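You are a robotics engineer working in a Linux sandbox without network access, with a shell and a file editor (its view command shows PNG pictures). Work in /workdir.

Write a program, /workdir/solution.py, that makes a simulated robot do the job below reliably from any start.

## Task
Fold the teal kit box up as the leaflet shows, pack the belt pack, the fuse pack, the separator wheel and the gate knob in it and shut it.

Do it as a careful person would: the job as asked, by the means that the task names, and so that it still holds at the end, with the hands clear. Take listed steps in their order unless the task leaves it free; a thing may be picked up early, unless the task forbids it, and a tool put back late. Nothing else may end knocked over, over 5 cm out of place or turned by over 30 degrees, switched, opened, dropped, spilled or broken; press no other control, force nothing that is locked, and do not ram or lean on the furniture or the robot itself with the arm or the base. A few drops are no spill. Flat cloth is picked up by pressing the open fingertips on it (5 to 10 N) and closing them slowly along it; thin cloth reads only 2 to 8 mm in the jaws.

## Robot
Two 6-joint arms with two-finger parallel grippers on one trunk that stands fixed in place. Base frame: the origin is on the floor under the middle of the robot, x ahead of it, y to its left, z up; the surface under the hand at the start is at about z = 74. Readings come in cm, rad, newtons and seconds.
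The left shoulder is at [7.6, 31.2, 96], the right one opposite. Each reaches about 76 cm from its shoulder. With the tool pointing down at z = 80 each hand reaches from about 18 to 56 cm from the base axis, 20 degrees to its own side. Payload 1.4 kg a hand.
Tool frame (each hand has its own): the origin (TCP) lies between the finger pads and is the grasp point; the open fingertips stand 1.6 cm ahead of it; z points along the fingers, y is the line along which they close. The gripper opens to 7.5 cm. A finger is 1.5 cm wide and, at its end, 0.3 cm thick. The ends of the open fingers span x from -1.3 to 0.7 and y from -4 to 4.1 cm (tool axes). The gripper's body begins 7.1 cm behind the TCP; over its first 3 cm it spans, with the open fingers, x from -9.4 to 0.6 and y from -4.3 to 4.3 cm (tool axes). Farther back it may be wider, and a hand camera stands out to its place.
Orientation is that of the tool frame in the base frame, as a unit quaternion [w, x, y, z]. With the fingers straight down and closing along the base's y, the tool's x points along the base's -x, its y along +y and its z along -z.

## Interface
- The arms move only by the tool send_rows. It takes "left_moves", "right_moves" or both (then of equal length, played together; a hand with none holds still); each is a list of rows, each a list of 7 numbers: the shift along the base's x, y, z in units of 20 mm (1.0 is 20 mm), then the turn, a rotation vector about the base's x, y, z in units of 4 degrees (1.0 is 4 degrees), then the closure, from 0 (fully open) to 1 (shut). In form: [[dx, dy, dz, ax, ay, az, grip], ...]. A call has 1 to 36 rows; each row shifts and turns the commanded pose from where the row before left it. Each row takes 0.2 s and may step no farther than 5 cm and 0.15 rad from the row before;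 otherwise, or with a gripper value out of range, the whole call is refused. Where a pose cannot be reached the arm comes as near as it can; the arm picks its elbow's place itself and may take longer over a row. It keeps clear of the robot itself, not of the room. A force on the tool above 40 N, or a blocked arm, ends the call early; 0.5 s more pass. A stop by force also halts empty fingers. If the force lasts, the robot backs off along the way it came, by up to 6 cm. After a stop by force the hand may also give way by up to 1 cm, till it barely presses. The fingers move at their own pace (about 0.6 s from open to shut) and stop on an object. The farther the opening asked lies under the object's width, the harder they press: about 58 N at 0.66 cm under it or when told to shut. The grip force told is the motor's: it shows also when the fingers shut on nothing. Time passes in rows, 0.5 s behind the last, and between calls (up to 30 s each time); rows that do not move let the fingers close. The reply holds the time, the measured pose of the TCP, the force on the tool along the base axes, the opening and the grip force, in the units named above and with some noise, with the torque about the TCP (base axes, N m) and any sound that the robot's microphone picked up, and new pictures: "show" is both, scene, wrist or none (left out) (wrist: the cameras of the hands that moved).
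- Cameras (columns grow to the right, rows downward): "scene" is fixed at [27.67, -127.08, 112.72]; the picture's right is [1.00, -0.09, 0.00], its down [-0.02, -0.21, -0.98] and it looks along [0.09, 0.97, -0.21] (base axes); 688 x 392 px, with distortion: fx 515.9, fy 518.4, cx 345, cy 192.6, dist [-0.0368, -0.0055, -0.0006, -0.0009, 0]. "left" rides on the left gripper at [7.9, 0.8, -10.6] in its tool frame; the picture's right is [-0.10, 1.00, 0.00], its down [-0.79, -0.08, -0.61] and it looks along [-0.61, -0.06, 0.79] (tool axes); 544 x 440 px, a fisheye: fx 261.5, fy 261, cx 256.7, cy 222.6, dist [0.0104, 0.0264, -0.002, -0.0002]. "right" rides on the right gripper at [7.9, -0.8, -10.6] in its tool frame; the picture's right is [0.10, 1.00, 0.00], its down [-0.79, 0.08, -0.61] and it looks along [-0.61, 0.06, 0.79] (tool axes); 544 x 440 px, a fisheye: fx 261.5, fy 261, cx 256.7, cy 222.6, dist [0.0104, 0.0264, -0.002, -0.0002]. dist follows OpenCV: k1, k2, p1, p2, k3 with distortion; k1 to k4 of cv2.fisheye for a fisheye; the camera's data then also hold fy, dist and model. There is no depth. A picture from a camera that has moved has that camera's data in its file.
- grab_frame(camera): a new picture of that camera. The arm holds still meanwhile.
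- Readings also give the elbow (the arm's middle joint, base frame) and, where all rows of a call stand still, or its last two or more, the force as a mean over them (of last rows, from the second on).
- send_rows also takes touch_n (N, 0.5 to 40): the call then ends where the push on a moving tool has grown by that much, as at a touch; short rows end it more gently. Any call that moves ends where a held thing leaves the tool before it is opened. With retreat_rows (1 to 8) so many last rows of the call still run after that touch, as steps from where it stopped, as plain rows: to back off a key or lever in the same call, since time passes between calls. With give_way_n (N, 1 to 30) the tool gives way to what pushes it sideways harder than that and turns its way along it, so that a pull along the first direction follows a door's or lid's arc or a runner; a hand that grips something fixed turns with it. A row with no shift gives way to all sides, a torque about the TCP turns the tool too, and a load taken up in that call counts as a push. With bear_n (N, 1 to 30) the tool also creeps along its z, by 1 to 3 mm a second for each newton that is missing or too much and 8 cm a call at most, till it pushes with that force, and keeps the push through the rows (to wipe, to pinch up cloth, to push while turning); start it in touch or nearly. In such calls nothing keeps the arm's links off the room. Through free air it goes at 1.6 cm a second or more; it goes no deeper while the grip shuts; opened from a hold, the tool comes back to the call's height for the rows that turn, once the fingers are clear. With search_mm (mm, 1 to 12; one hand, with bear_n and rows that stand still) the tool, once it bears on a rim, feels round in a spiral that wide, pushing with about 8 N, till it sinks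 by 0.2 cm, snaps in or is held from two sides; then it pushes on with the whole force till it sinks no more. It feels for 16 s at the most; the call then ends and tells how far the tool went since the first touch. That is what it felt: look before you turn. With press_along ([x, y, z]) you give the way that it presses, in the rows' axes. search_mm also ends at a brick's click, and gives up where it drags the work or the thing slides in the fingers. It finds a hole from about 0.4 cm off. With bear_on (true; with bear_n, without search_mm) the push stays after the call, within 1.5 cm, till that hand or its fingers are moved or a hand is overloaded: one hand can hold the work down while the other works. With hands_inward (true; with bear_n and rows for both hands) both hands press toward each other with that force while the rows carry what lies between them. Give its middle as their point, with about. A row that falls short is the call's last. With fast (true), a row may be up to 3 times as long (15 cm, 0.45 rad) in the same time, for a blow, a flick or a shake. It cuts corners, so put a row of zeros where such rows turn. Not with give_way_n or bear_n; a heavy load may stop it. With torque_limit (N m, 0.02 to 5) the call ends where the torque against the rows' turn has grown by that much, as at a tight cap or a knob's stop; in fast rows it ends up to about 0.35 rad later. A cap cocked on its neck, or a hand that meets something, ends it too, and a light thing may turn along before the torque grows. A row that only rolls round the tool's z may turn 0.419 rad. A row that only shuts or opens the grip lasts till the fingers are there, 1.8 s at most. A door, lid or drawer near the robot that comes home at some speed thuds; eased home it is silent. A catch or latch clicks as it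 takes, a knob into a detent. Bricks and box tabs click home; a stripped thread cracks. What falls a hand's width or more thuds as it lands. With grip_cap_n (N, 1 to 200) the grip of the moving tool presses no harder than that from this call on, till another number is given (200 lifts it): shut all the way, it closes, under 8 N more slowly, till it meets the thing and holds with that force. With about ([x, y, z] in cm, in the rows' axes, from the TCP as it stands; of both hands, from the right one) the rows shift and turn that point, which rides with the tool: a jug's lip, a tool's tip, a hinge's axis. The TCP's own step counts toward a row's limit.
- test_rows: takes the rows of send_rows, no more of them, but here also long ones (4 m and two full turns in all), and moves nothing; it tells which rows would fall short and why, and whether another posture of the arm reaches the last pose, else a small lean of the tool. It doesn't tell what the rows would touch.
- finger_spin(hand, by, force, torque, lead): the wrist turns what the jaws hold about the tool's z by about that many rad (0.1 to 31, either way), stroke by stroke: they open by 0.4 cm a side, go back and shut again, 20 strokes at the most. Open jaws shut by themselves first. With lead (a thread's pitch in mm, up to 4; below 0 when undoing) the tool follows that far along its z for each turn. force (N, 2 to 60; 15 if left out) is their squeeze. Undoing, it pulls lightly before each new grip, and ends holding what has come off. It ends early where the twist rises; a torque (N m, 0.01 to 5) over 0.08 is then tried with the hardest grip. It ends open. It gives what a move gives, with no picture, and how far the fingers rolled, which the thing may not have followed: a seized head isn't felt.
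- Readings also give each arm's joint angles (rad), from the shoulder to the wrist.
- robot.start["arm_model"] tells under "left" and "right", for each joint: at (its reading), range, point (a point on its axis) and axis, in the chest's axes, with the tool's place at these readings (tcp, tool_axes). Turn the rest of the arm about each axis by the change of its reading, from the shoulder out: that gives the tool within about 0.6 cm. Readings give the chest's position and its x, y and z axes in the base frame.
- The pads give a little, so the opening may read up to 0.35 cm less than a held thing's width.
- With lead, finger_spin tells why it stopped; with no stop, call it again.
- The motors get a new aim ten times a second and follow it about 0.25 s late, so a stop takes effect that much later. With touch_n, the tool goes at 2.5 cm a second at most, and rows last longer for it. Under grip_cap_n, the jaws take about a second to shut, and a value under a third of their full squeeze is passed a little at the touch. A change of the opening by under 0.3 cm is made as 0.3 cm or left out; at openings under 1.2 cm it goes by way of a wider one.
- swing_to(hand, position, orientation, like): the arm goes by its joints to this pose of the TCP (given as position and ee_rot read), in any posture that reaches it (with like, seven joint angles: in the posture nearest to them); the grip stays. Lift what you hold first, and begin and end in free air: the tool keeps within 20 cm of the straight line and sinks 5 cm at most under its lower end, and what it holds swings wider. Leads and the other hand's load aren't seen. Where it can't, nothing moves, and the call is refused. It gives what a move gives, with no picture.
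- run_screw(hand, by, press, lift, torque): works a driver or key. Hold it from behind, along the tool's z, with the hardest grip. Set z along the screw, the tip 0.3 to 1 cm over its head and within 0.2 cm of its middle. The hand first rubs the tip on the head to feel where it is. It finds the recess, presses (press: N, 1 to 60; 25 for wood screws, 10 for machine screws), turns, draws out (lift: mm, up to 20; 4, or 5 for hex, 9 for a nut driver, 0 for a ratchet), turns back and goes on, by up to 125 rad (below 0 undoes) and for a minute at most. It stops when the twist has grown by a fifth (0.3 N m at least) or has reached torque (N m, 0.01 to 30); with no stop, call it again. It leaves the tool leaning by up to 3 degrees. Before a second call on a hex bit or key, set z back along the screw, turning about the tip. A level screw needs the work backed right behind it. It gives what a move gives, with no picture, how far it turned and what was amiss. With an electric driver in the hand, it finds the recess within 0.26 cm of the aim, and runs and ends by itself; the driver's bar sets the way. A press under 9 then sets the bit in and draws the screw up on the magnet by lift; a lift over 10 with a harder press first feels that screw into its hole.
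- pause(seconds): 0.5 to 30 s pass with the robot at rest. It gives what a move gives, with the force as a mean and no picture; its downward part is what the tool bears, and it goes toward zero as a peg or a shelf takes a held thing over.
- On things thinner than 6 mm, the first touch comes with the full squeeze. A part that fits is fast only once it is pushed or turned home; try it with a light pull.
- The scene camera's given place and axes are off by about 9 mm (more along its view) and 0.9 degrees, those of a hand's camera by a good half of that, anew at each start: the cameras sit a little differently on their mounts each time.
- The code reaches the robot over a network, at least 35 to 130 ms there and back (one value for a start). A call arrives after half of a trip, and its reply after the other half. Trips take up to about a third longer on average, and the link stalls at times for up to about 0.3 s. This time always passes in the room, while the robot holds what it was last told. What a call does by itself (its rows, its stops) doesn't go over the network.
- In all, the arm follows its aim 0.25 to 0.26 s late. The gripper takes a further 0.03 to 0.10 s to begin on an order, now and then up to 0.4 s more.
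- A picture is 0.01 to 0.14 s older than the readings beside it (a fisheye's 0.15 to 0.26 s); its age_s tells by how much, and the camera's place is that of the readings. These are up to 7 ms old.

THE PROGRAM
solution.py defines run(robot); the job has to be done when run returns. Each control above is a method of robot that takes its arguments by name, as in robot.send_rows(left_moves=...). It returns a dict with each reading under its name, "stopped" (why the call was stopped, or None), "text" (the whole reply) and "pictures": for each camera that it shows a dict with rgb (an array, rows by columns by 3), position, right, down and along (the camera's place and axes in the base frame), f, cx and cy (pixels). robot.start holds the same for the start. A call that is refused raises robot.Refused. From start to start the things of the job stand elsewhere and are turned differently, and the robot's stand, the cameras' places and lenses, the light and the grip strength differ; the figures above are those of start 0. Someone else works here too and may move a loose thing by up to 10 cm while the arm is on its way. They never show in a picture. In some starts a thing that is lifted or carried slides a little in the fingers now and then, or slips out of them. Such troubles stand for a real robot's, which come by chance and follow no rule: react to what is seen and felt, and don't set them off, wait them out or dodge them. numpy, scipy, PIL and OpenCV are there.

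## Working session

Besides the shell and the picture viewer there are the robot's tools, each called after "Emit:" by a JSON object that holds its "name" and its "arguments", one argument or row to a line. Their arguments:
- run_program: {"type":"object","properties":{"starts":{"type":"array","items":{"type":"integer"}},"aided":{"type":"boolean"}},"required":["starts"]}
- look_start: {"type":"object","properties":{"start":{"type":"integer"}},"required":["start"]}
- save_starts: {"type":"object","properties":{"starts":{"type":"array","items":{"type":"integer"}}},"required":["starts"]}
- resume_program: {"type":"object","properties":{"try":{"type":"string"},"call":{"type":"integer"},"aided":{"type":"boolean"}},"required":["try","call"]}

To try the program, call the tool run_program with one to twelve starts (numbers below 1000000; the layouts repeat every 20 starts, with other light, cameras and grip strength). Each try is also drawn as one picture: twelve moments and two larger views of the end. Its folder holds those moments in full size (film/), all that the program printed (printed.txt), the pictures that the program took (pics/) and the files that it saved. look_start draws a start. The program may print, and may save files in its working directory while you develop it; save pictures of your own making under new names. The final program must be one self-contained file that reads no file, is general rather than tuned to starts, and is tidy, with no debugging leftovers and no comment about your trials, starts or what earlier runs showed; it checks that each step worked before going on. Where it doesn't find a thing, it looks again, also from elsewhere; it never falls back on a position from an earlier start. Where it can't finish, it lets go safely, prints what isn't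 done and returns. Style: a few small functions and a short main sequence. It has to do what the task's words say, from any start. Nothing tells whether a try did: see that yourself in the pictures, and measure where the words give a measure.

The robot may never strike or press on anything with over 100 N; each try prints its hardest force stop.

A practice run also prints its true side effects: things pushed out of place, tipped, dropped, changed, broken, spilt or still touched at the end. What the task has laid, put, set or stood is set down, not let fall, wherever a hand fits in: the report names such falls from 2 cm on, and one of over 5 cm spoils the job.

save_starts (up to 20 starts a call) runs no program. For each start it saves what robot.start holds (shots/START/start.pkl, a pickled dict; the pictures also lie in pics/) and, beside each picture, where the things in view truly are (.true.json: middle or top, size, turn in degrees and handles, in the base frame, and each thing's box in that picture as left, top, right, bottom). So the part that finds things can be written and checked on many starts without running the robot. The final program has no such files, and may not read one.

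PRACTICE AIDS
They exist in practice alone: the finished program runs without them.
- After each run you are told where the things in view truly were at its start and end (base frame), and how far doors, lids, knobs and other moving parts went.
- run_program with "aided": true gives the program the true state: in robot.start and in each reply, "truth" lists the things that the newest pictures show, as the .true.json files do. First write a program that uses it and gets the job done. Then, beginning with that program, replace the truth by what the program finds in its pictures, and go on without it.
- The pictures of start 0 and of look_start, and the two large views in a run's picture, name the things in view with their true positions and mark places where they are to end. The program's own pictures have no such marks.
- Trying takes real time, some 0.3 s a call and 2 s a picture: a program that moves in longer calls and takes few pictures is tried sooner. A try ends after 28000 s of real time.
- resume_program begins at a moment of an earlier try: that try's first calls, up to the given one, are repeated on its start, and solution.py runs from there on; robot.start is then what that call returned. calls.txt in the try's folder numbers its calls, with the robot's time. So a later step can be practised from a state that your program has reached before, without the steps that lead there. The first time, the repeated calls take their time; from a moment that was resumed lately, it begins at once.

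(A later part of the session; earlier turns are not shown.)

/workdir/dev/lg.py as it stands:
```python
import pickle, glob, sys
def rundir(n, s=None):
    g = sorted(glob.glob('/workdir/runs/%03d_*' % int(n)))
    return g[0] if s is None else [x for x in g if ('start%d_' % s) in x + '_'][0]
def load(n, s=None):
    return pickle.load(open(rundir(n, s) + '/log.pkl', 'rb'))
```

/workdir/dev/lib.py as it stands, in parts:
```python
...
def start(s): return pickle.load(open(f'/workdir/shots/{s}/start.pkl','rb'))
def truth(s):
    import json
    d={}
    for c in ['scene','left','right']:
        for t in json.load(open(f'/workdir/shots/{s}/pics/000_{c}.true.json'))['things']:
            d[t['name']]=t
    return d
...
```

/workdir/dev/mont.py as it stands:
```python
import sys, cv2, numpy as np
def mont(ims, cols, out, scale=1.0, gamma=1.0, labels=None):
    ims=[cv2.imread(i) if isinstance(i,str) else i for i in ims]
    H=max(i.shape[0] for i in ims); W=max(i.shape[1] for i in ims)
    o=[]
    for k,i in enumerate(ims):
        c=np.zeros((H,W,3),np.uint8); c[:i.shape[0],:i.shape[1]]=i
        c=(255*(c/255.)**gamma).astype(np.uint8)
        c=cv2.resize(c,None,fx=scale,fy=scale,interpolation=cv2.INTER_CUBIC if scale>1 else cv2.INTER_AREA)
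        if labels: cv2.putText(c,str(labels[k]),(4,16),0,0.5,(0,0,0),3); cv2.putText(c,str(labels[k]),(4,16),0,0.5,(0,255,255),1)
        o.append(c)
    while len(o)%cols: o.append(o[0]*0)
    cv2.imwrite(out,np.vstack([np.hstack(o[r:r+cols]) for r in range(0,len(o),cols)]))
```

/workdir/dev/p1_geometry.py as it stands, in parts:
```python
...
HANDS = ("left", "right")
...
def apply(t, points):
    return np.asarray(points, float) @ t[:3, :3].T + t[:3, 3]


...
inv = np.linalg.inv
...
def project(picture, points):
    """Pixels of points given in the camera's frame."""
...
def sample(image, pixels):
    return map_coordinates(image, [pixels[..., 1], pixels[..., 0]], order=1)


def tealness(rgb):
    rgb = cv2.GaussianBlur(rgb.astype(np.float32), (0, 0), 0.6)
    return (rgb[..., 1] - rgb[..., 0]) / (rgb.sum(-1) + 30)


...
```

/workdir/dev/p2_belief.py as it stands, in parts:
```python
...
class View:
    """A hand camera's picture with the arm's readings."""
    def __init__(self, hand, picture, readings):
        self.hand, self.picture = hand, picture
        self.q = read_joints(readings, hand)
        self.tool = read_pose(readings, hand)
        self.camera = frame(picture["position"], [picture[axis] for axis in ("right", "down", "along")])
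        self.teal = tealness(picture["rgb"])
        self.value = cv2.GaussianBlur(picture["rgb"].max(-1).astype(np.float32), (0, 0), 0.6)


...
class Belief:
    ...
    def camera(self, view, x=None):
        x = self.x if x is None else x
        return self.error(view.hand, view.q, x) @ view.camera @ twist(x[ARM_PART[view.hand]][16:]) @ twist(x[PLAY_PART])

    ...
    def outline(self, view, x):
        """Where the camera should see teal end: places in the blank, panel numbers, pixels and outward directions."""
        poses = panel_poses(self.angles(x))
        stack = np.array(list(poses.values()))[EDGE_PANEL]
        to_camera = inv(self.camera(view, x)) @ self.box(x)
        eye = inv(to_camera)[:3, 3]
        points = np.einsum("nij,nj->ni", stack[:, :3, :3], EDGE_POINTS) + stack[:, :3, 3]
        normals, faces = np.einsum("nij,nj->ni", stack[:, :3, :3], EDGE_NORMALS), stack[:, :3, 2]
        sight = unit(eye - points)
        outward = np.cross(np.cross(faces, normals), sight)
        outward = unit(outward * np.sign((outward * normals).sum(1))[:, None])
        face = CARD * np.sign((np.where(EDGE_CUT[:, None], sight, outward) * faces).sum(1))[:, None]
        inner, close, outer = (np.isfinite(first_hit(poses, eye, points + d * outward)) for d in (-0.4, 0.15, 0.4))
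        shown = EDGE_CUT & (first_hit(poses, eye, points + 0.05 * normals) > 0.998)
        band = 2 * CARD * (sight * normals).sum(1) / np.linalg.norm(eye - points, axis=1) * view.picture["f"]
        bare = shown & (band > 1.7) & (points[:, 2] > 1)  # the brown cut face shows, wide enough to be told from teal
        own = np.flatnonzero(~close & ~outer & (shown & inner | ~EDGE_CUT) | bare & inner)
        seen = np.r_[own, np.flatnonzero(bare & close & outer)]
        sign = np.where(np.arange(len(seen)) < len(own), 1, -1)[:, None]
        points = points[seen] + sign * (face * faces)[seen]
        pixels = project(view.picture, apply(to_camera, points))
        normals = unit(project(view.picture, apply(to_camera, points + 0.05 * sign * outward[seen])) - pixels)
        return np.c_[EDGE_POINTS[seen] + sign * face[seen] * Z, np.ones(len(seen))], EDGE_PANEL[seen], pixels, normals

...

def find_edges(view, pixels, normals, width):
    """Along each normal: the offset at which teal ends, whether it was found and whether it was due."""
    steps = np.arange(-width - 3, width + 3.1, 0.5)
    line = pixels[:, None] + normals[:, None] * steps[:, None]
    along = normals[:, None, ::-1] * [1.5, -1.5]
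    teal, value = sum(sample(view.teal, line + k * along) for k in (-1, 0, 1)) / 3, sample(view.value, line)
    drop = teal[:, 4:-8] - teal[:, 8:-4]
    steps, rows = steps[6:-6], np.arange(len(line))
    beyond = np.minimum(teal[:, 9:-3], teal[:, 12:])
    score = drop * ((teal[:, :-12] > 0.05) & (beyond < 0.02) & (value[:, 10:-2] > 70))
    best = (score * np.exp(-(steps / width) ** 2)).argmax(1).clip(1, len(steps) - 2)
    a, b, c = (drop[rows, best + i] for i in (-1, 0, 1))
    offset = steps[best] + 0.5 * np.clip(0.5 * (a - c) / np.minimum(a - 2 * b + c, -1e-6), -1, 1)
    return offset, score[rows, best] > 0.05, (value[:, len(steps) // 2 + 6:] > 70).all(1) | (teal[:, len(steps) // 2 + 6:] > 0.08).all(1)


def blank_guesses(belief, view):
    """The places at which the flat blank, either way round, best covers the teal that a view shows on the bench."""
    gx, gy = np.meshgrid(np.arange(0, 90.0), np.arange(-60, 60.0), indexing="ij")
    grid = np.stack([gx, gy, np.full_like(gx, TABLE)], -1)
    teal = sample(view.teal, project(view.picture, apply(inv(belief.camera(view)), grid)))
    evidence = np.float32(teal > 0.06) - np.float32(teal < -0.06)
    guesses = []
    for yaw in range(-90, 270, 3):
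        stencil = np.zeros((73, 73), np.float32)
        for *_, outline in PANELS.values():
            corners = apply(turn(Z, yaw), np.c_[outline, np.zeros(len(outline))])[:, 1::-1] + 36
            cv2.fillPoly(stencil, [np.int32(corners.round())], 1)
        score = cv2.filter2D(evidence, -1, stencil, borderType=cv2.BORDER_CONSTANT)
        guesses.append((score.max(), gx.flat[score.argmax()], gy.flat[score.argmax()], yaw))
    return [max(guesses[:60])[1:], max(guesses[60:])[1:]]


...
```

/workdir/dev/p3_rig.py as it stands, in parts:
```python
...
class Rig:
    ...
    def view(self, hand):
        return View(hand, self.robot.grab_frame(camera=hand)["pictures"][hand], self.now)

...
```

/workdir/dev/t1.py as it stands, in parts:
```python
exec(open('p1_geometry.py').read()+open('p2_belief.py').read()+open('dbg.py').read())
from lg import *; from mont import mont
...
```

View /tmp/a.png

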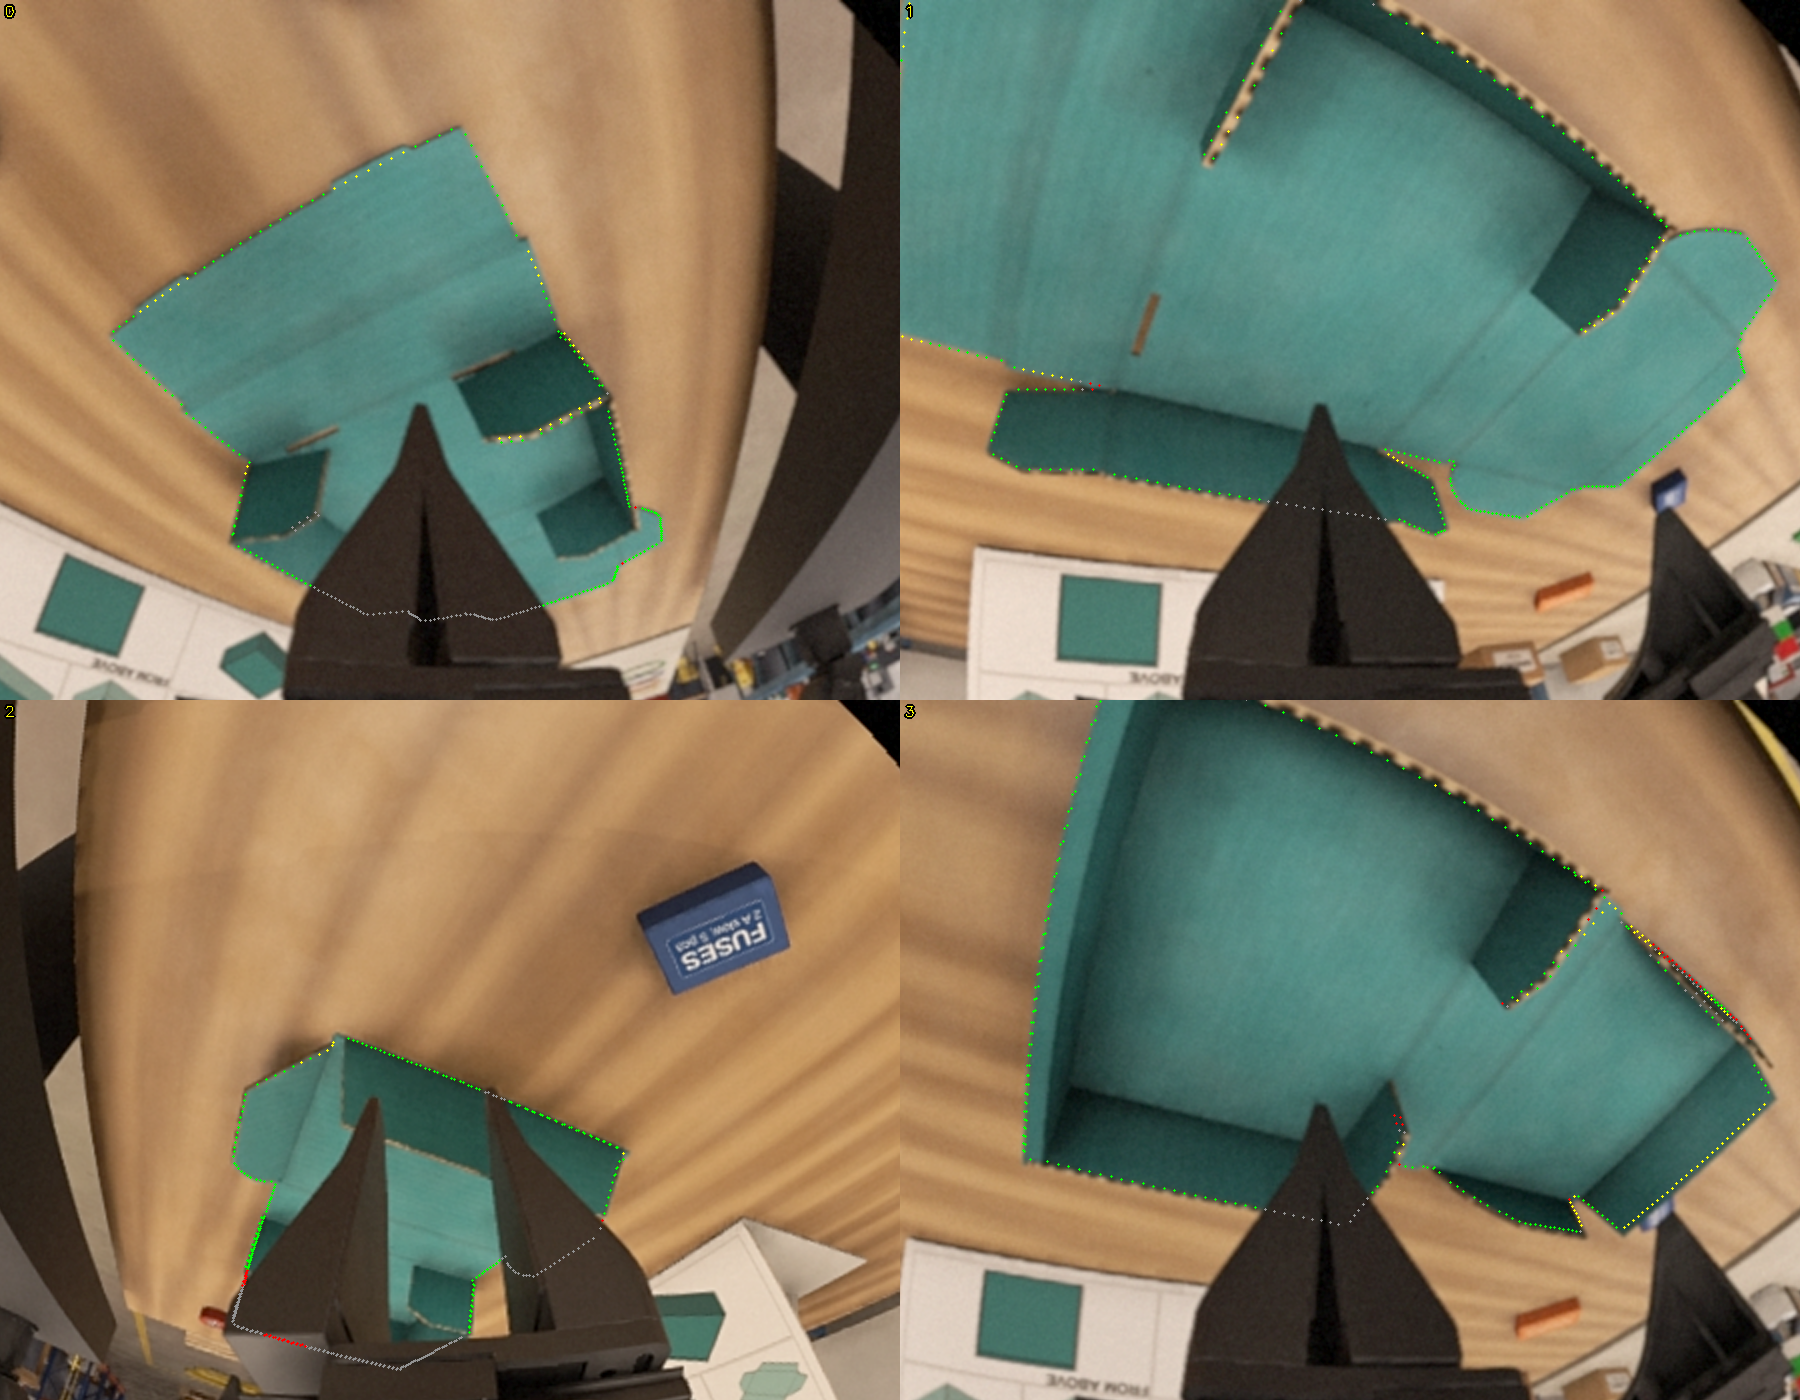

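```bash
cd /workdir/dev; python3 - <<'EOF'
s=open('p2_belief.py').read()
a=s.index('def find_edges'); b=s.index('def blank_guesses')
new='''def find_edges(view, pixels, normals, width):
    """Along each normal: the offset at which teal ends, whether it was found and whether it was due."""
    steps = np.arange(-width - 3, width + 3.1, 0.5)
    line = pixels[:, None] + normals[:, None] * steps[:, None]
    along = normals[:, None, ::-1] * [1.5, -1.5]
    chroma, value = (sum(sample(image, line + k * along) for k in (-1, 0, 1)) / 3 for image in (view.chroma, view.value))
    teal, lit = chroma / (value + 15), value > 0.36 * view.white
    drop = (chroma[:, 4:-8] - chroma[:, 8:-4]) / view.white
    steps, rows = steps[6:-6], np.arange(len(line))
    score = drop * ((teal[:, :-12] > 0.12) & (np.minimum(teal[:, 8:-4], teal[:, 12:]) < 0.08) & lit[:, 9:-3])
    best = (score * np.exp(-(steps / width) ** 2)).argmax(1).clip(1, len(steps) - 2)
    a, b, c = (drop[rows, best + i] for i in (-1, 0, 1))
    offset = steps[best] + 0.5 * np.clip(0.5 * (a - c) / np.minimum(a - 2 * b + c, -1e-6), -1, 1)
    return offset, score[rows, best] > 0.05, (lit | (teal > 0.2)).mean(1) > 0.8


'''
s=s[:a]+new+s[b:]
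s=s.replace("band > 1.7","band > 1.1")
s=s.replace('''        self.teal = tealness(picture["rgb"])
        self.value = cv2.GaussianBlur(picture["rgb"].max(-1).astype(np.float32), (0, 0), 0.6)
''','''        self.rgb = cv2.GaussianBlur(picture["rgb"].astype(np.float32), (0, 0), 0.6)
        self.chroma, self.value = self.rgb[..., 1] - self.rgb[..., 0], self.rgb.max(-1)
        self.white = np.percentile(self.value[::4, ::4], 90)
''')
s=s.replace('''sample(view.teal, project(view.picture, apply(inv(belief.camera(view)), grid)))''','''sample(view.chroma / (view.value + 15), project(view.picture, apply(inv(belief.camera(view)), grid)))''').replace("np.float32(teal > 0.06) - np.float32(teal < -0.06)","np.float32(teal > 0.12) - np.float32(teal < -0.12)")
open('p2_belief.py','w').write(s)
EOF
python3 t18.py; python3 - <<'EOF'
import os; os.chdir('/workdir/dev')
from lib import *
for s in range(20):
    S=start(s); out=[]
    for h in HANDS:
        v=View(h,S['pictures'][h],S); t=v.chroma/(v.value+15)
        top=v.rgb[10:180,140:400].reshape(-1,3); wood=np.median(top[(top[:,0]>top[:,1]+8)],0)
        te=v.rgb[(t>0.25)]
        out.append("%s white %.0f wood %s teal %s fing %s"%(h[0],v.white,wood.round(),np.median(te,0).round() if len(te)>50 else None, np.median(v.rgb[255:275,150:175].reshape(-1,3),0).round()))
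    print(s,*out)
EOF
```

```text
36 right 204 252 0.2 [37.84 -9.07  1.83] nesi 82/82~0.3 nefrea 88/86~1.2 nebaea 87/87~6.0 fasi 77/78~0.7 fafrea 89/91~1.6 fabaea 89/89~6.0
36 right 296 305 0.18 [38.02 -9.38  1.98] nesi 82/81~0.4 nefrea 88/88~0.4 nebaea 87/87~1.1 fasi 88/87~0.5
44 left 219 226 0.18 [ 41.51 -10.38   1.92] fr 90/90~6.0 ri 90/90~6.0 in 90/90~6.0 fl 103/102~1.1 nesi 89/89~1.0 newi 45/44~0.8 nefrea 90/90~6.0 nebaea 87/87~6.0 fasi 89/89~1.0 fawi 103/96~1.7 fafrea 90/90~6.0 fabaea 89/88~5.9
48 right 235 247 0.23 [37.92 -5.36  2.19] fr 90/86~0.8 ri 90/77~4.8 in 90/90~6.0 fl 67/67~3.2 nesi 89/88~0.4 newi 96/95~0.6 nefrea 90/90~6.0 nebaea 87/96~1.1 fasi 89/90~0.9 fawi 103/102~0.7 fafrea 90/90~6.0 fabaea 89/92~0.9
0 l white 196 wood [179. 154. 111.] teal [ 79. 152. 147.] fing [45. 43. 39.] r white 212 wood [204. 168. 120.] teal [ 91. 166. 157.] fing [60. 56. 47.]
1 l white 206 wood [187. 146. 102.] teal [ 77. 141. 132.] fing [34. 32. 28.] r white 191 wood [176. 143. 102.] teal [ 72. 135. 128.] fing [46. 44. 39.]
2 l white 212 wood [193. 143.  97.] teal [ 75. 134. 122.] fing [51. 41. 32.] r white 171 wood [154. 117.  79.] teal [ 65. 120. 110.] fing [43. 39. 32.]
3 l white 176 wood [154. 120.  82.] teal [ 64. 123. 117.] fing [35. 29. 24.] r white 176 wood [161. 128.  87.] teal [ 66. 125. 117.] fing [39. 35. 28.]
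4 l white 203 wood [183. 152. 112.] teal [ 80. 152. 150.] fing [49. 45. 40.] r white 198 wood [184. 153. 111.] teal [ 79. 148. 145.] fing [53. 51. 45.]
5 l white 200 wood [143. 119.  92.] teal [ 78. 137. 124.] fing [44. 35. 27.] r white 189 wood [168. 128.  93.] teal [ 72. 129. 120.] fing [40. 38. 32.]
6 l white 176 wood [171. 132.  87.] teal [ 71. 126. 114.] fing [34. 26. 18.] r white 199 wood [168. 130.  92.] teal [ 86. 148. 136.] fing [47. 38. 28.]
7 l white 191 wood [160. 117.  77.] teal [ 69. 122. 107.] fing [31. 26. 21.] r white 193 wood [173. 129.  88.] teal [ 72. 128. 119.] fing [43. 37. 31.]
8 l white 190 wood [170. 135.  91.] teal [ 71. 130. 119.] fing [30. 26. 23.] r white 183 wood [168. 132.  96.] teal [ 72. 133. 124.] fing [40. 35. 30.]
9 l white 189 wood [175. 136.  93.] teal [ 70. 130. 121.] fing [38. 30. 23.] r white 181 wood [156. 123.  87.] teal [ 66. 121. 113.] fing [46. 40. 33.]
10 l white 196 wood [181. 149. 103.] teal [ 74. 142. 132.] fing [43. 39. 32.] r white 180 wood [169. 138.  94.] teal [ 71. 134. 123.] fing [42. 41. 34.]
11 l white 164 wood [145. 109.  70.] teal [ 57. 106.  92.] fing [27. 24. 19.] r white 181 wood [170. 130.  88.] teal [ 66. 123. 109.] fing [43. 38. 29.]
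12 l white 174 wood [125. 109.  87.] teal [ 71. 132. 128.] fing [37. 33. 28.] r white 186 wood [140. 121.  99.] teal [ 78. 139. 133.] fing [43. 39. 31.]
13 l white 223 wood [174. 143. 106.] teal [ 96. 166. 157.] fing [51. 44. 36.] r white 216 wood [203. 172. 135.] teal [ 89. 163. 159.] fing [49. 44. 40.]
14 l white 190 wood [177. 135.  94.] teal [ 81. 140. 130.] fing [44. 34. 26.] r white 218 wood [211. 167. 116.] teal [ 91. 158. 146.] fing [57. 51. 42.]
15 l white 205 wood [186. 149. 106.] teal [ 88. 152. 143.] fing [45. 39. 35.] r white 216 wood [210. 177. 134.] teal [ 93. 167. 159.] fing [61. 56. 47.]
16 l white 191 wood [168. 131.  90.] teal [ 75. 138. 128.] fing [28. 25. 22.] r white 190 wood [179. 141.  98.] teal [ 74. 133. 123.] fing [46. 41. 33.]
17 l white 169 wood [148. 113.  79.] teal [ 59. 112. 108.] fing [35. 30. 25.] r white 175 wood [161. 122.  86.] teal [ 66. 120. 115.] fing [42. 37. 32.]
18 l white 177 wood [164. 124.  87.] teal [ 62. 114. 108.] fing [38. 30. 25.] r white 179 wood [163. 122.  85.] teal [ 64. 118. 110.] fing [39. 34. 30.]
19 l white 209 wood [196. 166. 124.] teal [ 89. 166. 163.] fing [47. 46. 43.] r white 190 wood [181. 146. 111.] teal [ 79. 144. 136.] fing [51. 46. 38.]
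```

View /tmp/a.png

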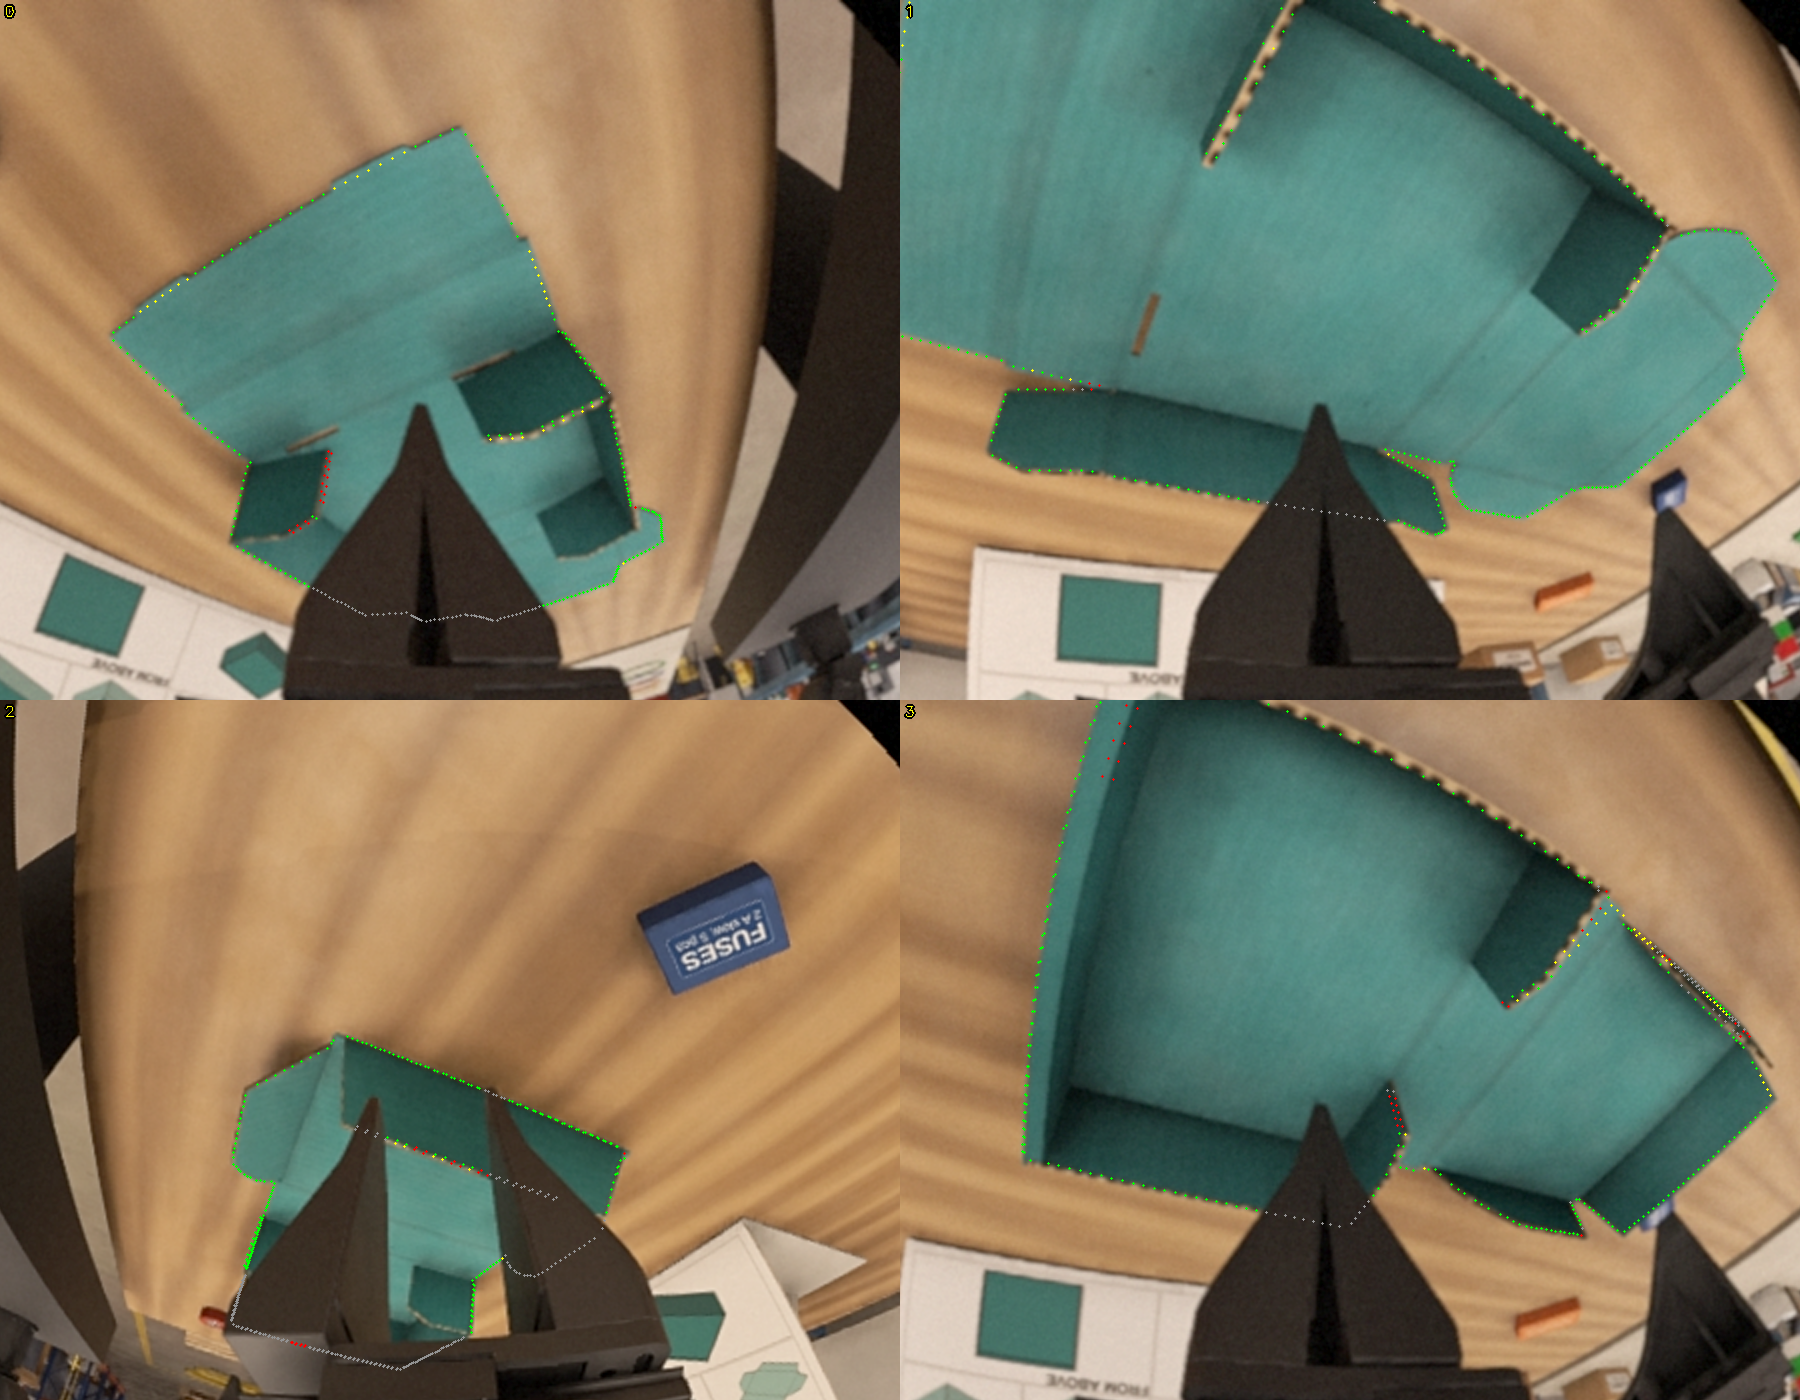

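```bash
cd /workdir/dev; sed -i 's/band > 1.1/band > 1.4/; s/teal\[:, :-12\] > 0.12) & (np.minimum(teal\[:, 8:-4\], teal\[:, 12:\]) < 0.08)/teal[:, :-12] > 0.18) \& (np.minimum(teal[:, 8:-4], teal[:, 12:]) < 0.14)/' p2_belief.py; python3 t18.py; python3 - <<'EOF'
import os; os.chdir('/workdir/dev')
from lib import *
for s in range(20):
    T=truth(s)
    b=T['teal kit box']
    print(s,"box",b['centre'][:2],b['yaw'],' '.join("%s %s %s"%(k.split()[0],np.round(T[k]['centre'][:2]).astype(int),T[k].get('yaw')) if k in T else k+' ?' for k in ('belt pack','fuse pack','separator wheel','gate knob')))
print({k:v for k,v in T.items() if 'box' not in k}); print([k for k in T])
ims=[start(s)['pictures']['scene']['rgb'][90:392,150:688,::-1] for s in (0,1,4,5,8,10,12,13,17)]
mont(ims,3,'/tmp/a.png',1.1,0.8,[str(s) for s in (0,1,4,5,8,10,12,13,17)])
EOF
```

```text
36 right 210 252 0.18 [37.84 -9.07  1.83] nesi 82/82~0.3 nefrea 88/86~1.1 nebaea 87/87~6.0 fasi 77/78~0.7 fafrea 89/90~0.8 fabaea 89/89~6.0
36 right 295 305 0.22 [38.02 -9.38  1.98] nesi 82/81~0.4 nefrea 88/88~0.4 nebaea 87/87~1.1 fasi 88/87~0.5
44 left 215 212 0.18 [ 41.51 -10.38   1.92] fr 90/90~6.0 ri 90/90~6.0 in 90/90~6.0 fl 103/102~1.2 nesi 89/89~1.0 newi 45/44~0.8 nefrea 90/90~6.0 nebaea 87/87~6.0 fasi 89/89~1.0 fawi 103/96~1.7 fafrea 90/90~6.0 fabaea 89/88~5.9
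48 right 220 276 0.21 [37.95 -5.33  2.18] fr 90/85~0.8 ri 90/78~4.8 in 90/90~6.0 fl 67/64~3.4 nesi 89/86~0.4 newi 96/93~0.8 nefrea 90/90~6.0 nebaea 87/98~1.1 fasi 89/91~0.9 fawi 103/103~0.8 fafrea 90/90~6.0 fabaea 89/92~0.9
0 box [32.0, 1.9] 17.0 belt [56 30] 25.0 fuse [36 46] 66.0 separator [ 57 -37] -140.0 gate [ 36 -35] -30.0
1 box [36.7, 0.5] 12.0 belt [52 30] 69.0 fuse [40 43] 15.0 separator [ 58 -29] 6.0 gate [ 45 -30] -50.0
2 box [35.8, -1.5] -3.0 belt [42 39] 58.0 fuse [34 52] 39.0 separator [ 38 -34] 90.0 gate [ 55 -11] -49.0
3 box [35.6, -0.3] 27.0 belt [47 33] -13.0 fuse [35 34] 138.0 separator [ 46 -26] 168.0 gate [ 46 -37] -47.0
4 box [33.3, -13.9] -15.0 belt [60 22] 111.0 fuse [32 26] -98.0 separator [ 62 -35] 74.0 gate [ 23 -47] 166.0
5 box [46.4, -11.5] 38.0 belt [58 39] 67.0 fuse [62 17] 37.0 separator [ 62 -45] 90.0 gate [ 36 -42] -61.0
6 box [44.1, -11.1] -16.0 belt [50 37] 18.0 fuse [29 30] 83.0 separator [ 41 -40] 130.0 gate [ 61 -36] 84.0
7 box [33.8, -2.8] 13.0 belt [62 40] -46.0 fuse [42 32] -117.0 separator [ 30 -37] 55.0 gate [ 46 -40] 88.0
8 box [38.4, -5.7] -29.0 belt [60 36] -36.0 fuse [26 34] -52.0 separator [ 55 -34] -30.0 gate [ 33 -32] 153.0
9 box [38.0, -16.5] -13.0 belt [49 35] 18.0 fuse [54 22] -39.0 separator [ 53 -37] 161.0 gate [ 46 -39] 97.0
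10 box [47.8, 1.0] 16.0 belt [67 29] 149.0 fuse [45 40] 40.0 separator [ 40 -41] -16.0 gate [ 46 -30] -157.0
11 box [35.7, -9.3] 33.0 belt [52 27] -54.0 fuse [41 25] -150.0 separator [ 52 -46] -73.0 gate [ 26 -47] 159.0
12 box [45.2, -8.7] -13.0 belt [60 34] 98.0 fuse [40 32] 124.0 separator [ 51 -43] -112.0 gate [ 57 -30] -96.0
13 box [45.7, -13.4] -7.0 belt [54 39] 177.0 fuse [32 28] -73.0 separator [ 66 -24] 10.0 gate [ 47 -41] -144.0
14 box [37.0, -19.0] -12.0 belt [66 28] -168.0 fuse [42 20] 172.0 separator [ 44 -54] -158.0 gate [ 52 -41] -3.0
15 box [39.1, -5.3] 9.0 belt [62 26] 84.0 fuse [62 13] -69.0 separator [ 48 -34] -48.0 gate [ 38 -47] 85.0
16 box [41.7, -8.7] -18.0 belt [38 38] 15.0 fuse [57 29] -69.0 separator [ 40 -38] -151.0 gate [ 58 -44] 20.0
17 box [35.7, -16.3] 5.0 belt [43 33] 20.0 fuse [66 20] 78.0 separator [ 39 -45] -132.0 gate [ 47 -42] 64.0
18 box [33.5, -0.5] -16.0 belt [52 44] 70.0 fuse [32 44] -49.0 separator [ 44 -38] 119.0 gate [ 48 -26] 160.0
19 box [38.2, -8.0] 26.0 belt [63 31] 126.0 fuse [40 32] 153.0 separator [ 60 -24] 66.0 gate [ 28 -31] 90.0
{'belt pack': {'name': 'belt pack', 'centre': [63.0, 31.0, 74.9], 'size': [7.5, 4.5, 1.8], 'yaw': 126.0, 'tilt': 0, 'foot_top_z': [74.0, 75.8], 'box': [414, 274, 445, 301]}, 'fuse pack': {'name': 'fuse pack', 'centre': [40.2, 31.7, 74.8], 'size': [5.5, 3.5, 1.7], 'yaw': 153.0, 'tilt': 0, 'foot_top_z': [74.0, 75.7], 'box': [464, 200, 492, 229]}, 'separator wheel': {'name': 'separator wheel', 'centre': [60.5, -23.9, 74.9], 'size': [4.4, 4.4, 1.8], 'yaw': 66.0, 'tilt': 0, 'foot_top_z': [74.0, 75.8], 'box': [197, 260, 220, 280]}, 'gate knob': {'name': 'gate knob', 'centre': [27.9, -30.9, 75.0], 'size': [4.0, 4.0, 2.0], 'yaw': 90.0, 'tilt': 0, 'foot_top_z': [74.0, 76.0], 'box': [146, 87, 176, 118]}}
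['teal kit box', 'belt pack', 'teal kit box inside', 'fuse pack', 'separator wheel', 'gate knob', 'teal kit box right lid wing', 'teal kit box lid', 'teal kit box lid flap', 'teal kit box right back ear', 'teal kit box back wall', 'teal kit box left side', 'teal kit box left front ear', 'teal kit box left lid wing', 'teal kit box front wall', 'teal kit box left back ear']
```

View /tmp/a.png

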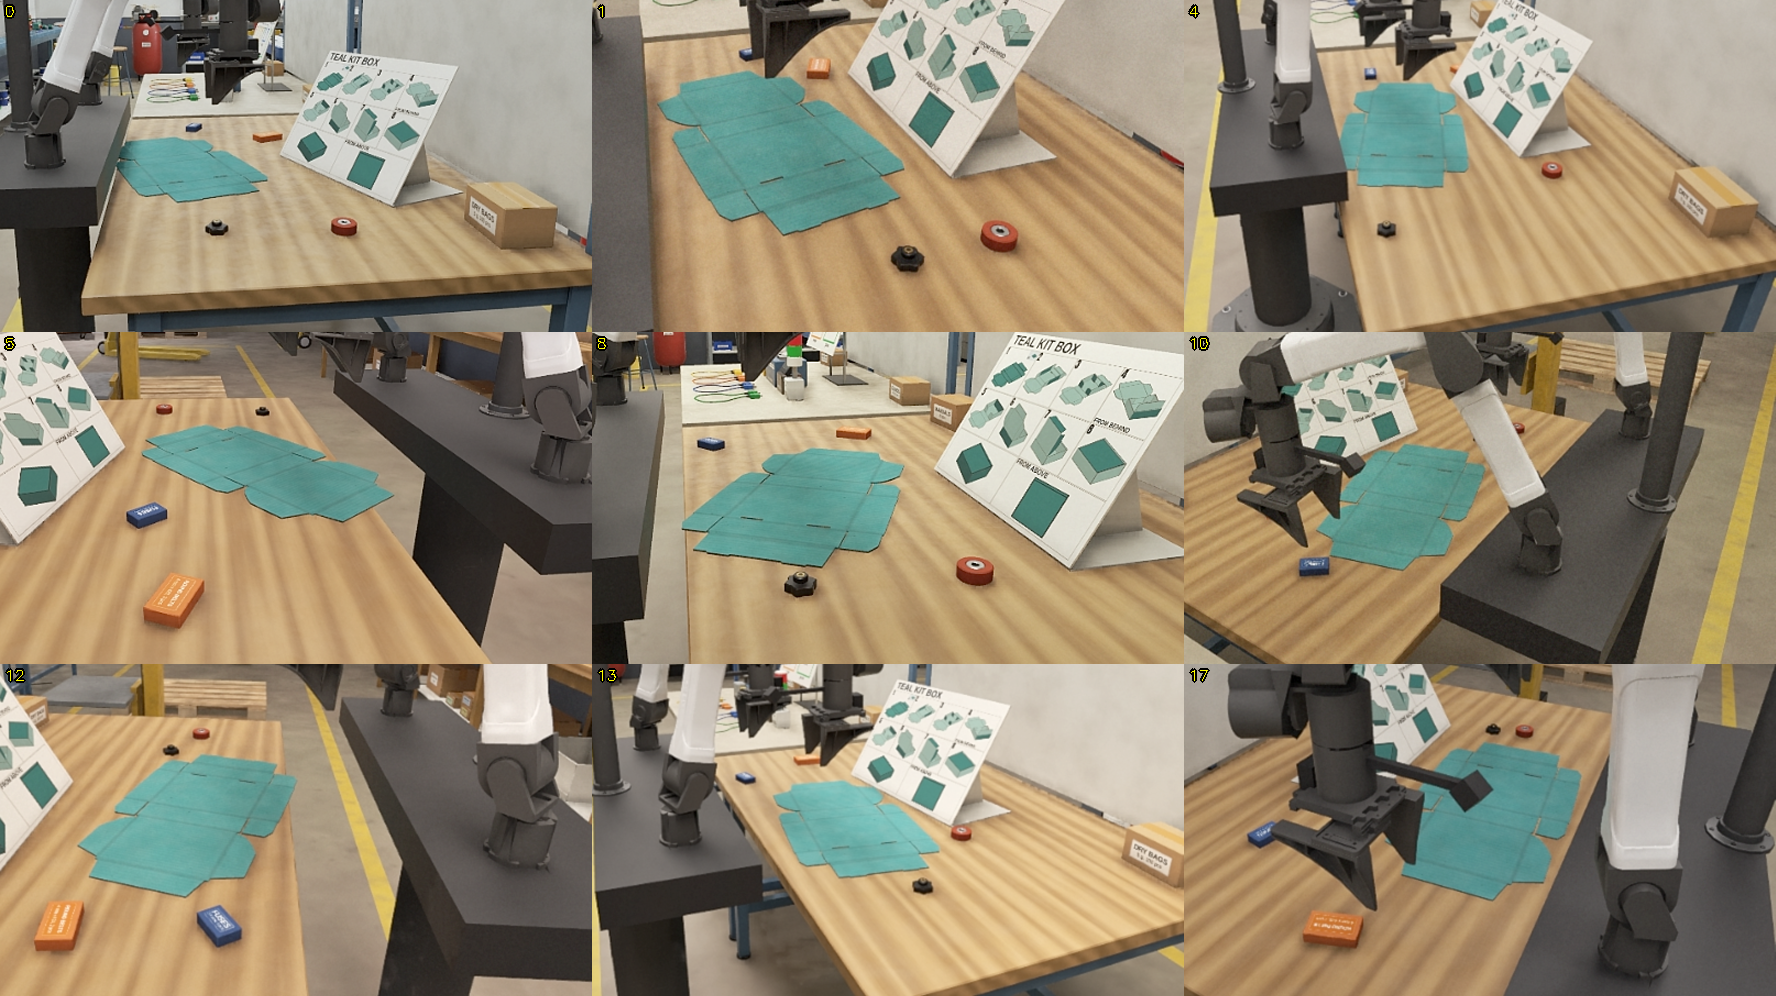

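```bash
cd /workdir/dev; for n in 37 38 40 41 43; do echo "## $n"; sed -E 's/(nefrea|fabaea|fafrea|nebaea)=(8[4-9]|90|91) //g; s/ \(\[.*//' $(ls -d /workdir/runs/0${n}_*)/printed.txt | cut -c1-190; done
```

```text
## 37
234 nudge      r [ 9.8 -7.2  3.3] off [-0.2 -0.2 -0.2] tilt [-0.  1.] F [ 8. -1. -2.] | newi=1 nesi=82 fasi=92
236 nudged     r [11.8 -7.1  7.1] off [ 0.1 -0.1 -0.4] tilt [-0. -0.] F [ 0.  1. -2.] | newi=1 nesi=82 fasi=89
240 nudge      r [-10.1  -7.    3.6] off [-0.1  0.   0.1] tilt [-0.  1.] F [-9. -2.  7.] | newi=1 nesi=92 fasi=89
242 nudged     r [-11.5  -6.8   7.4] off [ 0.1  0.2 -0.1] tilt [ 1. -0.] F [ 1.  0. -3.] | newi=1 nesi=87 fasi=89
MARK nudged 243
246 down       r [ -0.  -20.9  -0.1] off [-0.  -0.   0.2] tilt [0. 0.] F [-3.  0. 16.]
247 edge       r [  0.1 -19.5   0.9] off [ 0.1 -0.  -0.3] tilt [-0. -0.] F [  1. -10.  -4.]
248 lifted     r [  0.1 -17.5   4.5] off [ 0.1  0.1 -0.1] tilt [ 0. -0.] F [  1. -11.   4.] | ri=33 in=19 newi=1 nesi=87 fasi=89
True
250 ajar       r [ -0.1 -16.5   3.4] off [-0.1 -0.   0.1] tilt [-0.  0.] F [-0.  0.  2.] | ri=13 in=5 newi=1 nesi=87 fasi=89
MARK ajar 251
256 up2        r [ -0.1 -13.    8.3] off [-0.1  0.3 -0.3] tilt [1. 1.] F [ 1. -3. -1.] | fr=42 ri=29 in=14 newi=1 nesi=87 fasi=89
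258 up         r [ 0.1 -8.1  9.7] off [0.1 0.4 0. ] tilt [1. 0.] F [-3. -2. -1.] | fr=78 ri=23 in=11 newi=1 nesi=87 fasi=89
MARK up 260
261 over1      r [ 0.1 -4.1  9. ] off [0.1 1.  0.3] tilt [3. 0.] F [-1. -1.  4.] | fr=90 ri=37 in=17 newi=1 nesi=87 fasi=89
263 over2      r [-0.2 -3.   6.9] off [-0.2  0.8  1.3] tilt [3. 1.] F [ 1.  0. 28.] | fr=90 ri=86 in=6 newi=1 nesi=89 fasi=89
MARK over 265
   ! 266 ['stopped in row 6 (right hand): the force on the tool passed its limit at 43 N (the readings are from after the stop); the commanded pose is now the me']
266 down1      r [ 0.1 -3.5  6.9] off [0. 0. 0.] tilt [0. 0.] F [ 2. -1. 16.] | fr=90 ri=86 in=6 newi=1 nesi=89 fasi=89
   ! 268 ['stopped in row 9 (right hand): the force on the tool passed its limit at 46 N (the readings are from after the stop); the commanded pose is now the me']
268 down2      r [ 0.1 -4.7  6.1] off [0. 0. 0.] tilt [0. 0.] F [ 3. -1. 16.] | fr=90 ri=93 in=6 newi=1 nesi=90 fasi=90
MARK down 271
2.78 0.1
## 38
261 over1      r [ 0.1 -4.5  9. ] off [0.1 0.7 0.5] tilt [ 2. -0.] F [-0. -1.  6.] | fr=90 ri=35 in=17 newi=1 nesi=87 fasi=89
263 over2      r [ 0.1 -3.4  6. ] off [0.1 0.6 0.4] tilt [ 2. -0.] F [0. 0. 5.] | fr=90 ri=72 in=17 newi=1 nesi=88 fasi=89
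MARK over 265
   ! 266 ['stopped in row 6 (right hand): the held thing left the tool; the commanded pose is now the measured one']
266 down1      r [ 0.  -4.9  3.5] off [0. 0. 0.] tilt [0. 0.] F [-0. -1.  3.] | fr=89 ri=97 in=34 newi=1 nesi=90 fasi=90
   ! 268 ['stopped in row 4 (right hand): the held thing left the tool; the commanded pose is now the measured one']
268 down2      r [-0.  -5.9  3. ] off [0. 0. 0.] tilt [0. 0.] F [-0.  1.  2.] | fr=89 ri=97 in=51 newi=1 nesi=90 fasi=90
MARK down 271
2.56 2.2
## 40
   ! 266 ['stopped in row 8 (right hand): the held thing left the tool; the commanded pose is now the measured one']
267 low        r [-0.5 -5.2  1.6] off [ 0.3 -0.2  0.3] tilt [-0. -1.] F [ 1. -2.  7.] | fr=89 ri=97 in=54 newi=1 nesi=90 fasi=90
MARK low 268
3.23 2.0
269 pinch      r [-0.4 -6.   1.6] off [ 0.4 -0.2  0.3] tilt [-1. -1.] F [ 6. -0.  6.] | fr=89 ri=96 in=64 newi=1 nesi=90 fasi=90
2.6 2.43 13.5
271 pinch      r [-0.4 -6.   1.6] off [ 0.4 -0.1  0.1] tilt [-0. -1.] F [-1. -2. -1.] | fr=89 ri=95 in=66 newi=1 nesi=90 fasi=90
2.2 2.37 13.6
273 pinch      r [-0.4 -6.4  1.8] off [ 0.4  0.  -0. ] tilt [-0. -1.] F [ 5. -1. -2.] | fr=90 ri=80 in=85 newi=1 nesi=89 fasi=89
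1.8 1.95 17.0
275 pinch      r [-0.4 -6.8  1.9] off [ 0.4 -0.  -0.1] tilt [-0. -1.] F [ 2. -1. -3.] | ba=1 fr=90 ri=72 in=99 newi=1 nesi=88 fasi=89
1.4 1.5 14.4
   ! 277 ['stopped in row 2 (right hand): the held thing left the tool; the commanded pose is now the measured one']
277 pinch      r [-0.5 -7.6  1.9] off [0. 0. 0.] tilt [0. 0.] F [ 1. -0.  1.] | ba=1 fr=90 ri=72 in=108 newi=1 nesi=88 fasi=88
0.9 0.93 5.5
279 pinch      r [-0.5 -7.7  2. ] off [ 0.3 -0.1 -0.1] tilt [-1. -1.] F [ 4.  2. -3.] | ba=1 fr=90 ri=72 in=108 newi=1 nesi=88 fasi=88
0.5 0.86 36.8
MARK pinched 280
281 push       r [-0.6 -7.6  1.6] off [ 0.2 -0.1  0.1] tilt [-0. -1.] F [-1. -0.  9.] | fr=90 ri=72 in=108 newi=1 nesi=88 fasi=88
283 free       r [-0.8 -6.5  7.2] off [ 0.  -0.2 -0.3] tilt [-1. -0.] F [ 0. -1. -4.] | fr=63 ri=54 in=60 newi=1 nesi=87 fasi=88
MARK locked 289
## 41
281 push       r [-0.6 -7.5  1.6] off [ 0.2 -0.2 -0.2] tilt [-0. -1.] F [-1. -1.  5.] | fr=90 ri=73 in=108 newi=1 nesi=88 fasi=88
15 0.86 36.9
283 push       r [-0.6 -7.6  1.5] off [ 0.2 -0.2  0.1] tilt [-1. -1.] F [-1. -2. 17.] | fr=90 ri=73 in=108 newi=1 nesi=88 fasi=88
15 0.86 37.2
285 push       r [-0.7 -7.6  1.4] off [ 0.1 -0.2  0.2] tilt [-1. -1.] F [-1. -1. 27.] | fr=90 ri=73 in=108 newi=1 nesi=88 fasi=88
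25 0.86 36.8
287 push       r [-0.9 -7.7  1.1] off [-0.1 -0.4  0.1] tilt [-1.  0.] F [-1. -1. 29.] | fr=90 ri=73 in=107 newi=1 nesi=88 fasi=88
35 0.86 36.3
MARK pushed 288
289 free       r [-0.6 -6.4  7.3] off [ 0.2 -0.1 -0.2] tilt [-0. -0.] F [ 0. -0. -3.] | fr=90 ri=75 in=104 newi=1 nesi=88 fasi=88
MARK locked 295
## 43
   ! 314 ['heard: click, click']
314 press      r [-5.2 -8.3  5.8] off [-0.2  0.1  0.2] tilt [0. 1.] F [-0.  1. 12.] | fr=90 ri=81 in=98 newi=1 nesi=89 fasi=89
316 press      r [-5.2 -8.3  5.8] off [-0.2  0.1  0.2] tilt [0. 1.] F [-2.  1. 16.] | fr=90 ri=82 in=98 newi=1 nesi=89 fasi=89
318 press      r [-5.2 -8.3  5.7] off [-0.2  0.1  0.1] tilt [0. 1.] F [-3. -0. 21.] | fr=90 ri=86 in=93 newi=1 nesi=89 fasi=89
320 press      r [-5.3 -8.2  5.6] off [-0.3  0.2 -0. ] tilt [0. 1.] F [-1. -1. 27.] | fr=90 ri=90 in=90 newi=1 nesi=89 fasi=89
322 free       r [-5.1 -8.3  8.6] off [-0.1  0.1 -0.2] tilt [0. 0.] F [ 0.  0. -3.] | fr=90 ri=90 in=90 newi=1 nesi=89 fasi=89
326 press      r [ 4.8 -8.3  5.7] off [-0.2  0.1  0.1] tilt [0. 1.] F [3. 1. 9.] | fr=90 ri=90 in=90 newi=1 nesi=89 fasi=89
328 press      r [ 4.8 -8.4  5.6] off [-0.2  0.   0. ] tilt [0. 1.] F [-5. -1. 12.] | fr=90 ri=90 in=90 newi=1 nesi=89 fasi=89
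330 press      r [ 4.7 -8.4  5.6] off [-0.3  0.  -0. ] tilt [0. 1.] F [ 2.  1. 22.] | fr=90 ri=90 in=90 newi=1 nesi=89 fasi=89
332 press      r [ 4.6 -8.3  5.4] off [-0.4  0.1 -0.2] tilt [0. 1.] F [ 1. -1. 25.] | fr=90 ri=90 in=90 newi=1 nesi=89 fasi=89
334 free       r [ 5.  -8.3  8.6] off [-0.   0.1 -0.2] tilt [1. 0.] F [ 3.  1. -2.] | fr=90 ri=90 in=90 newi=1 nesi=89 fasi=89
MARK locked 339
```

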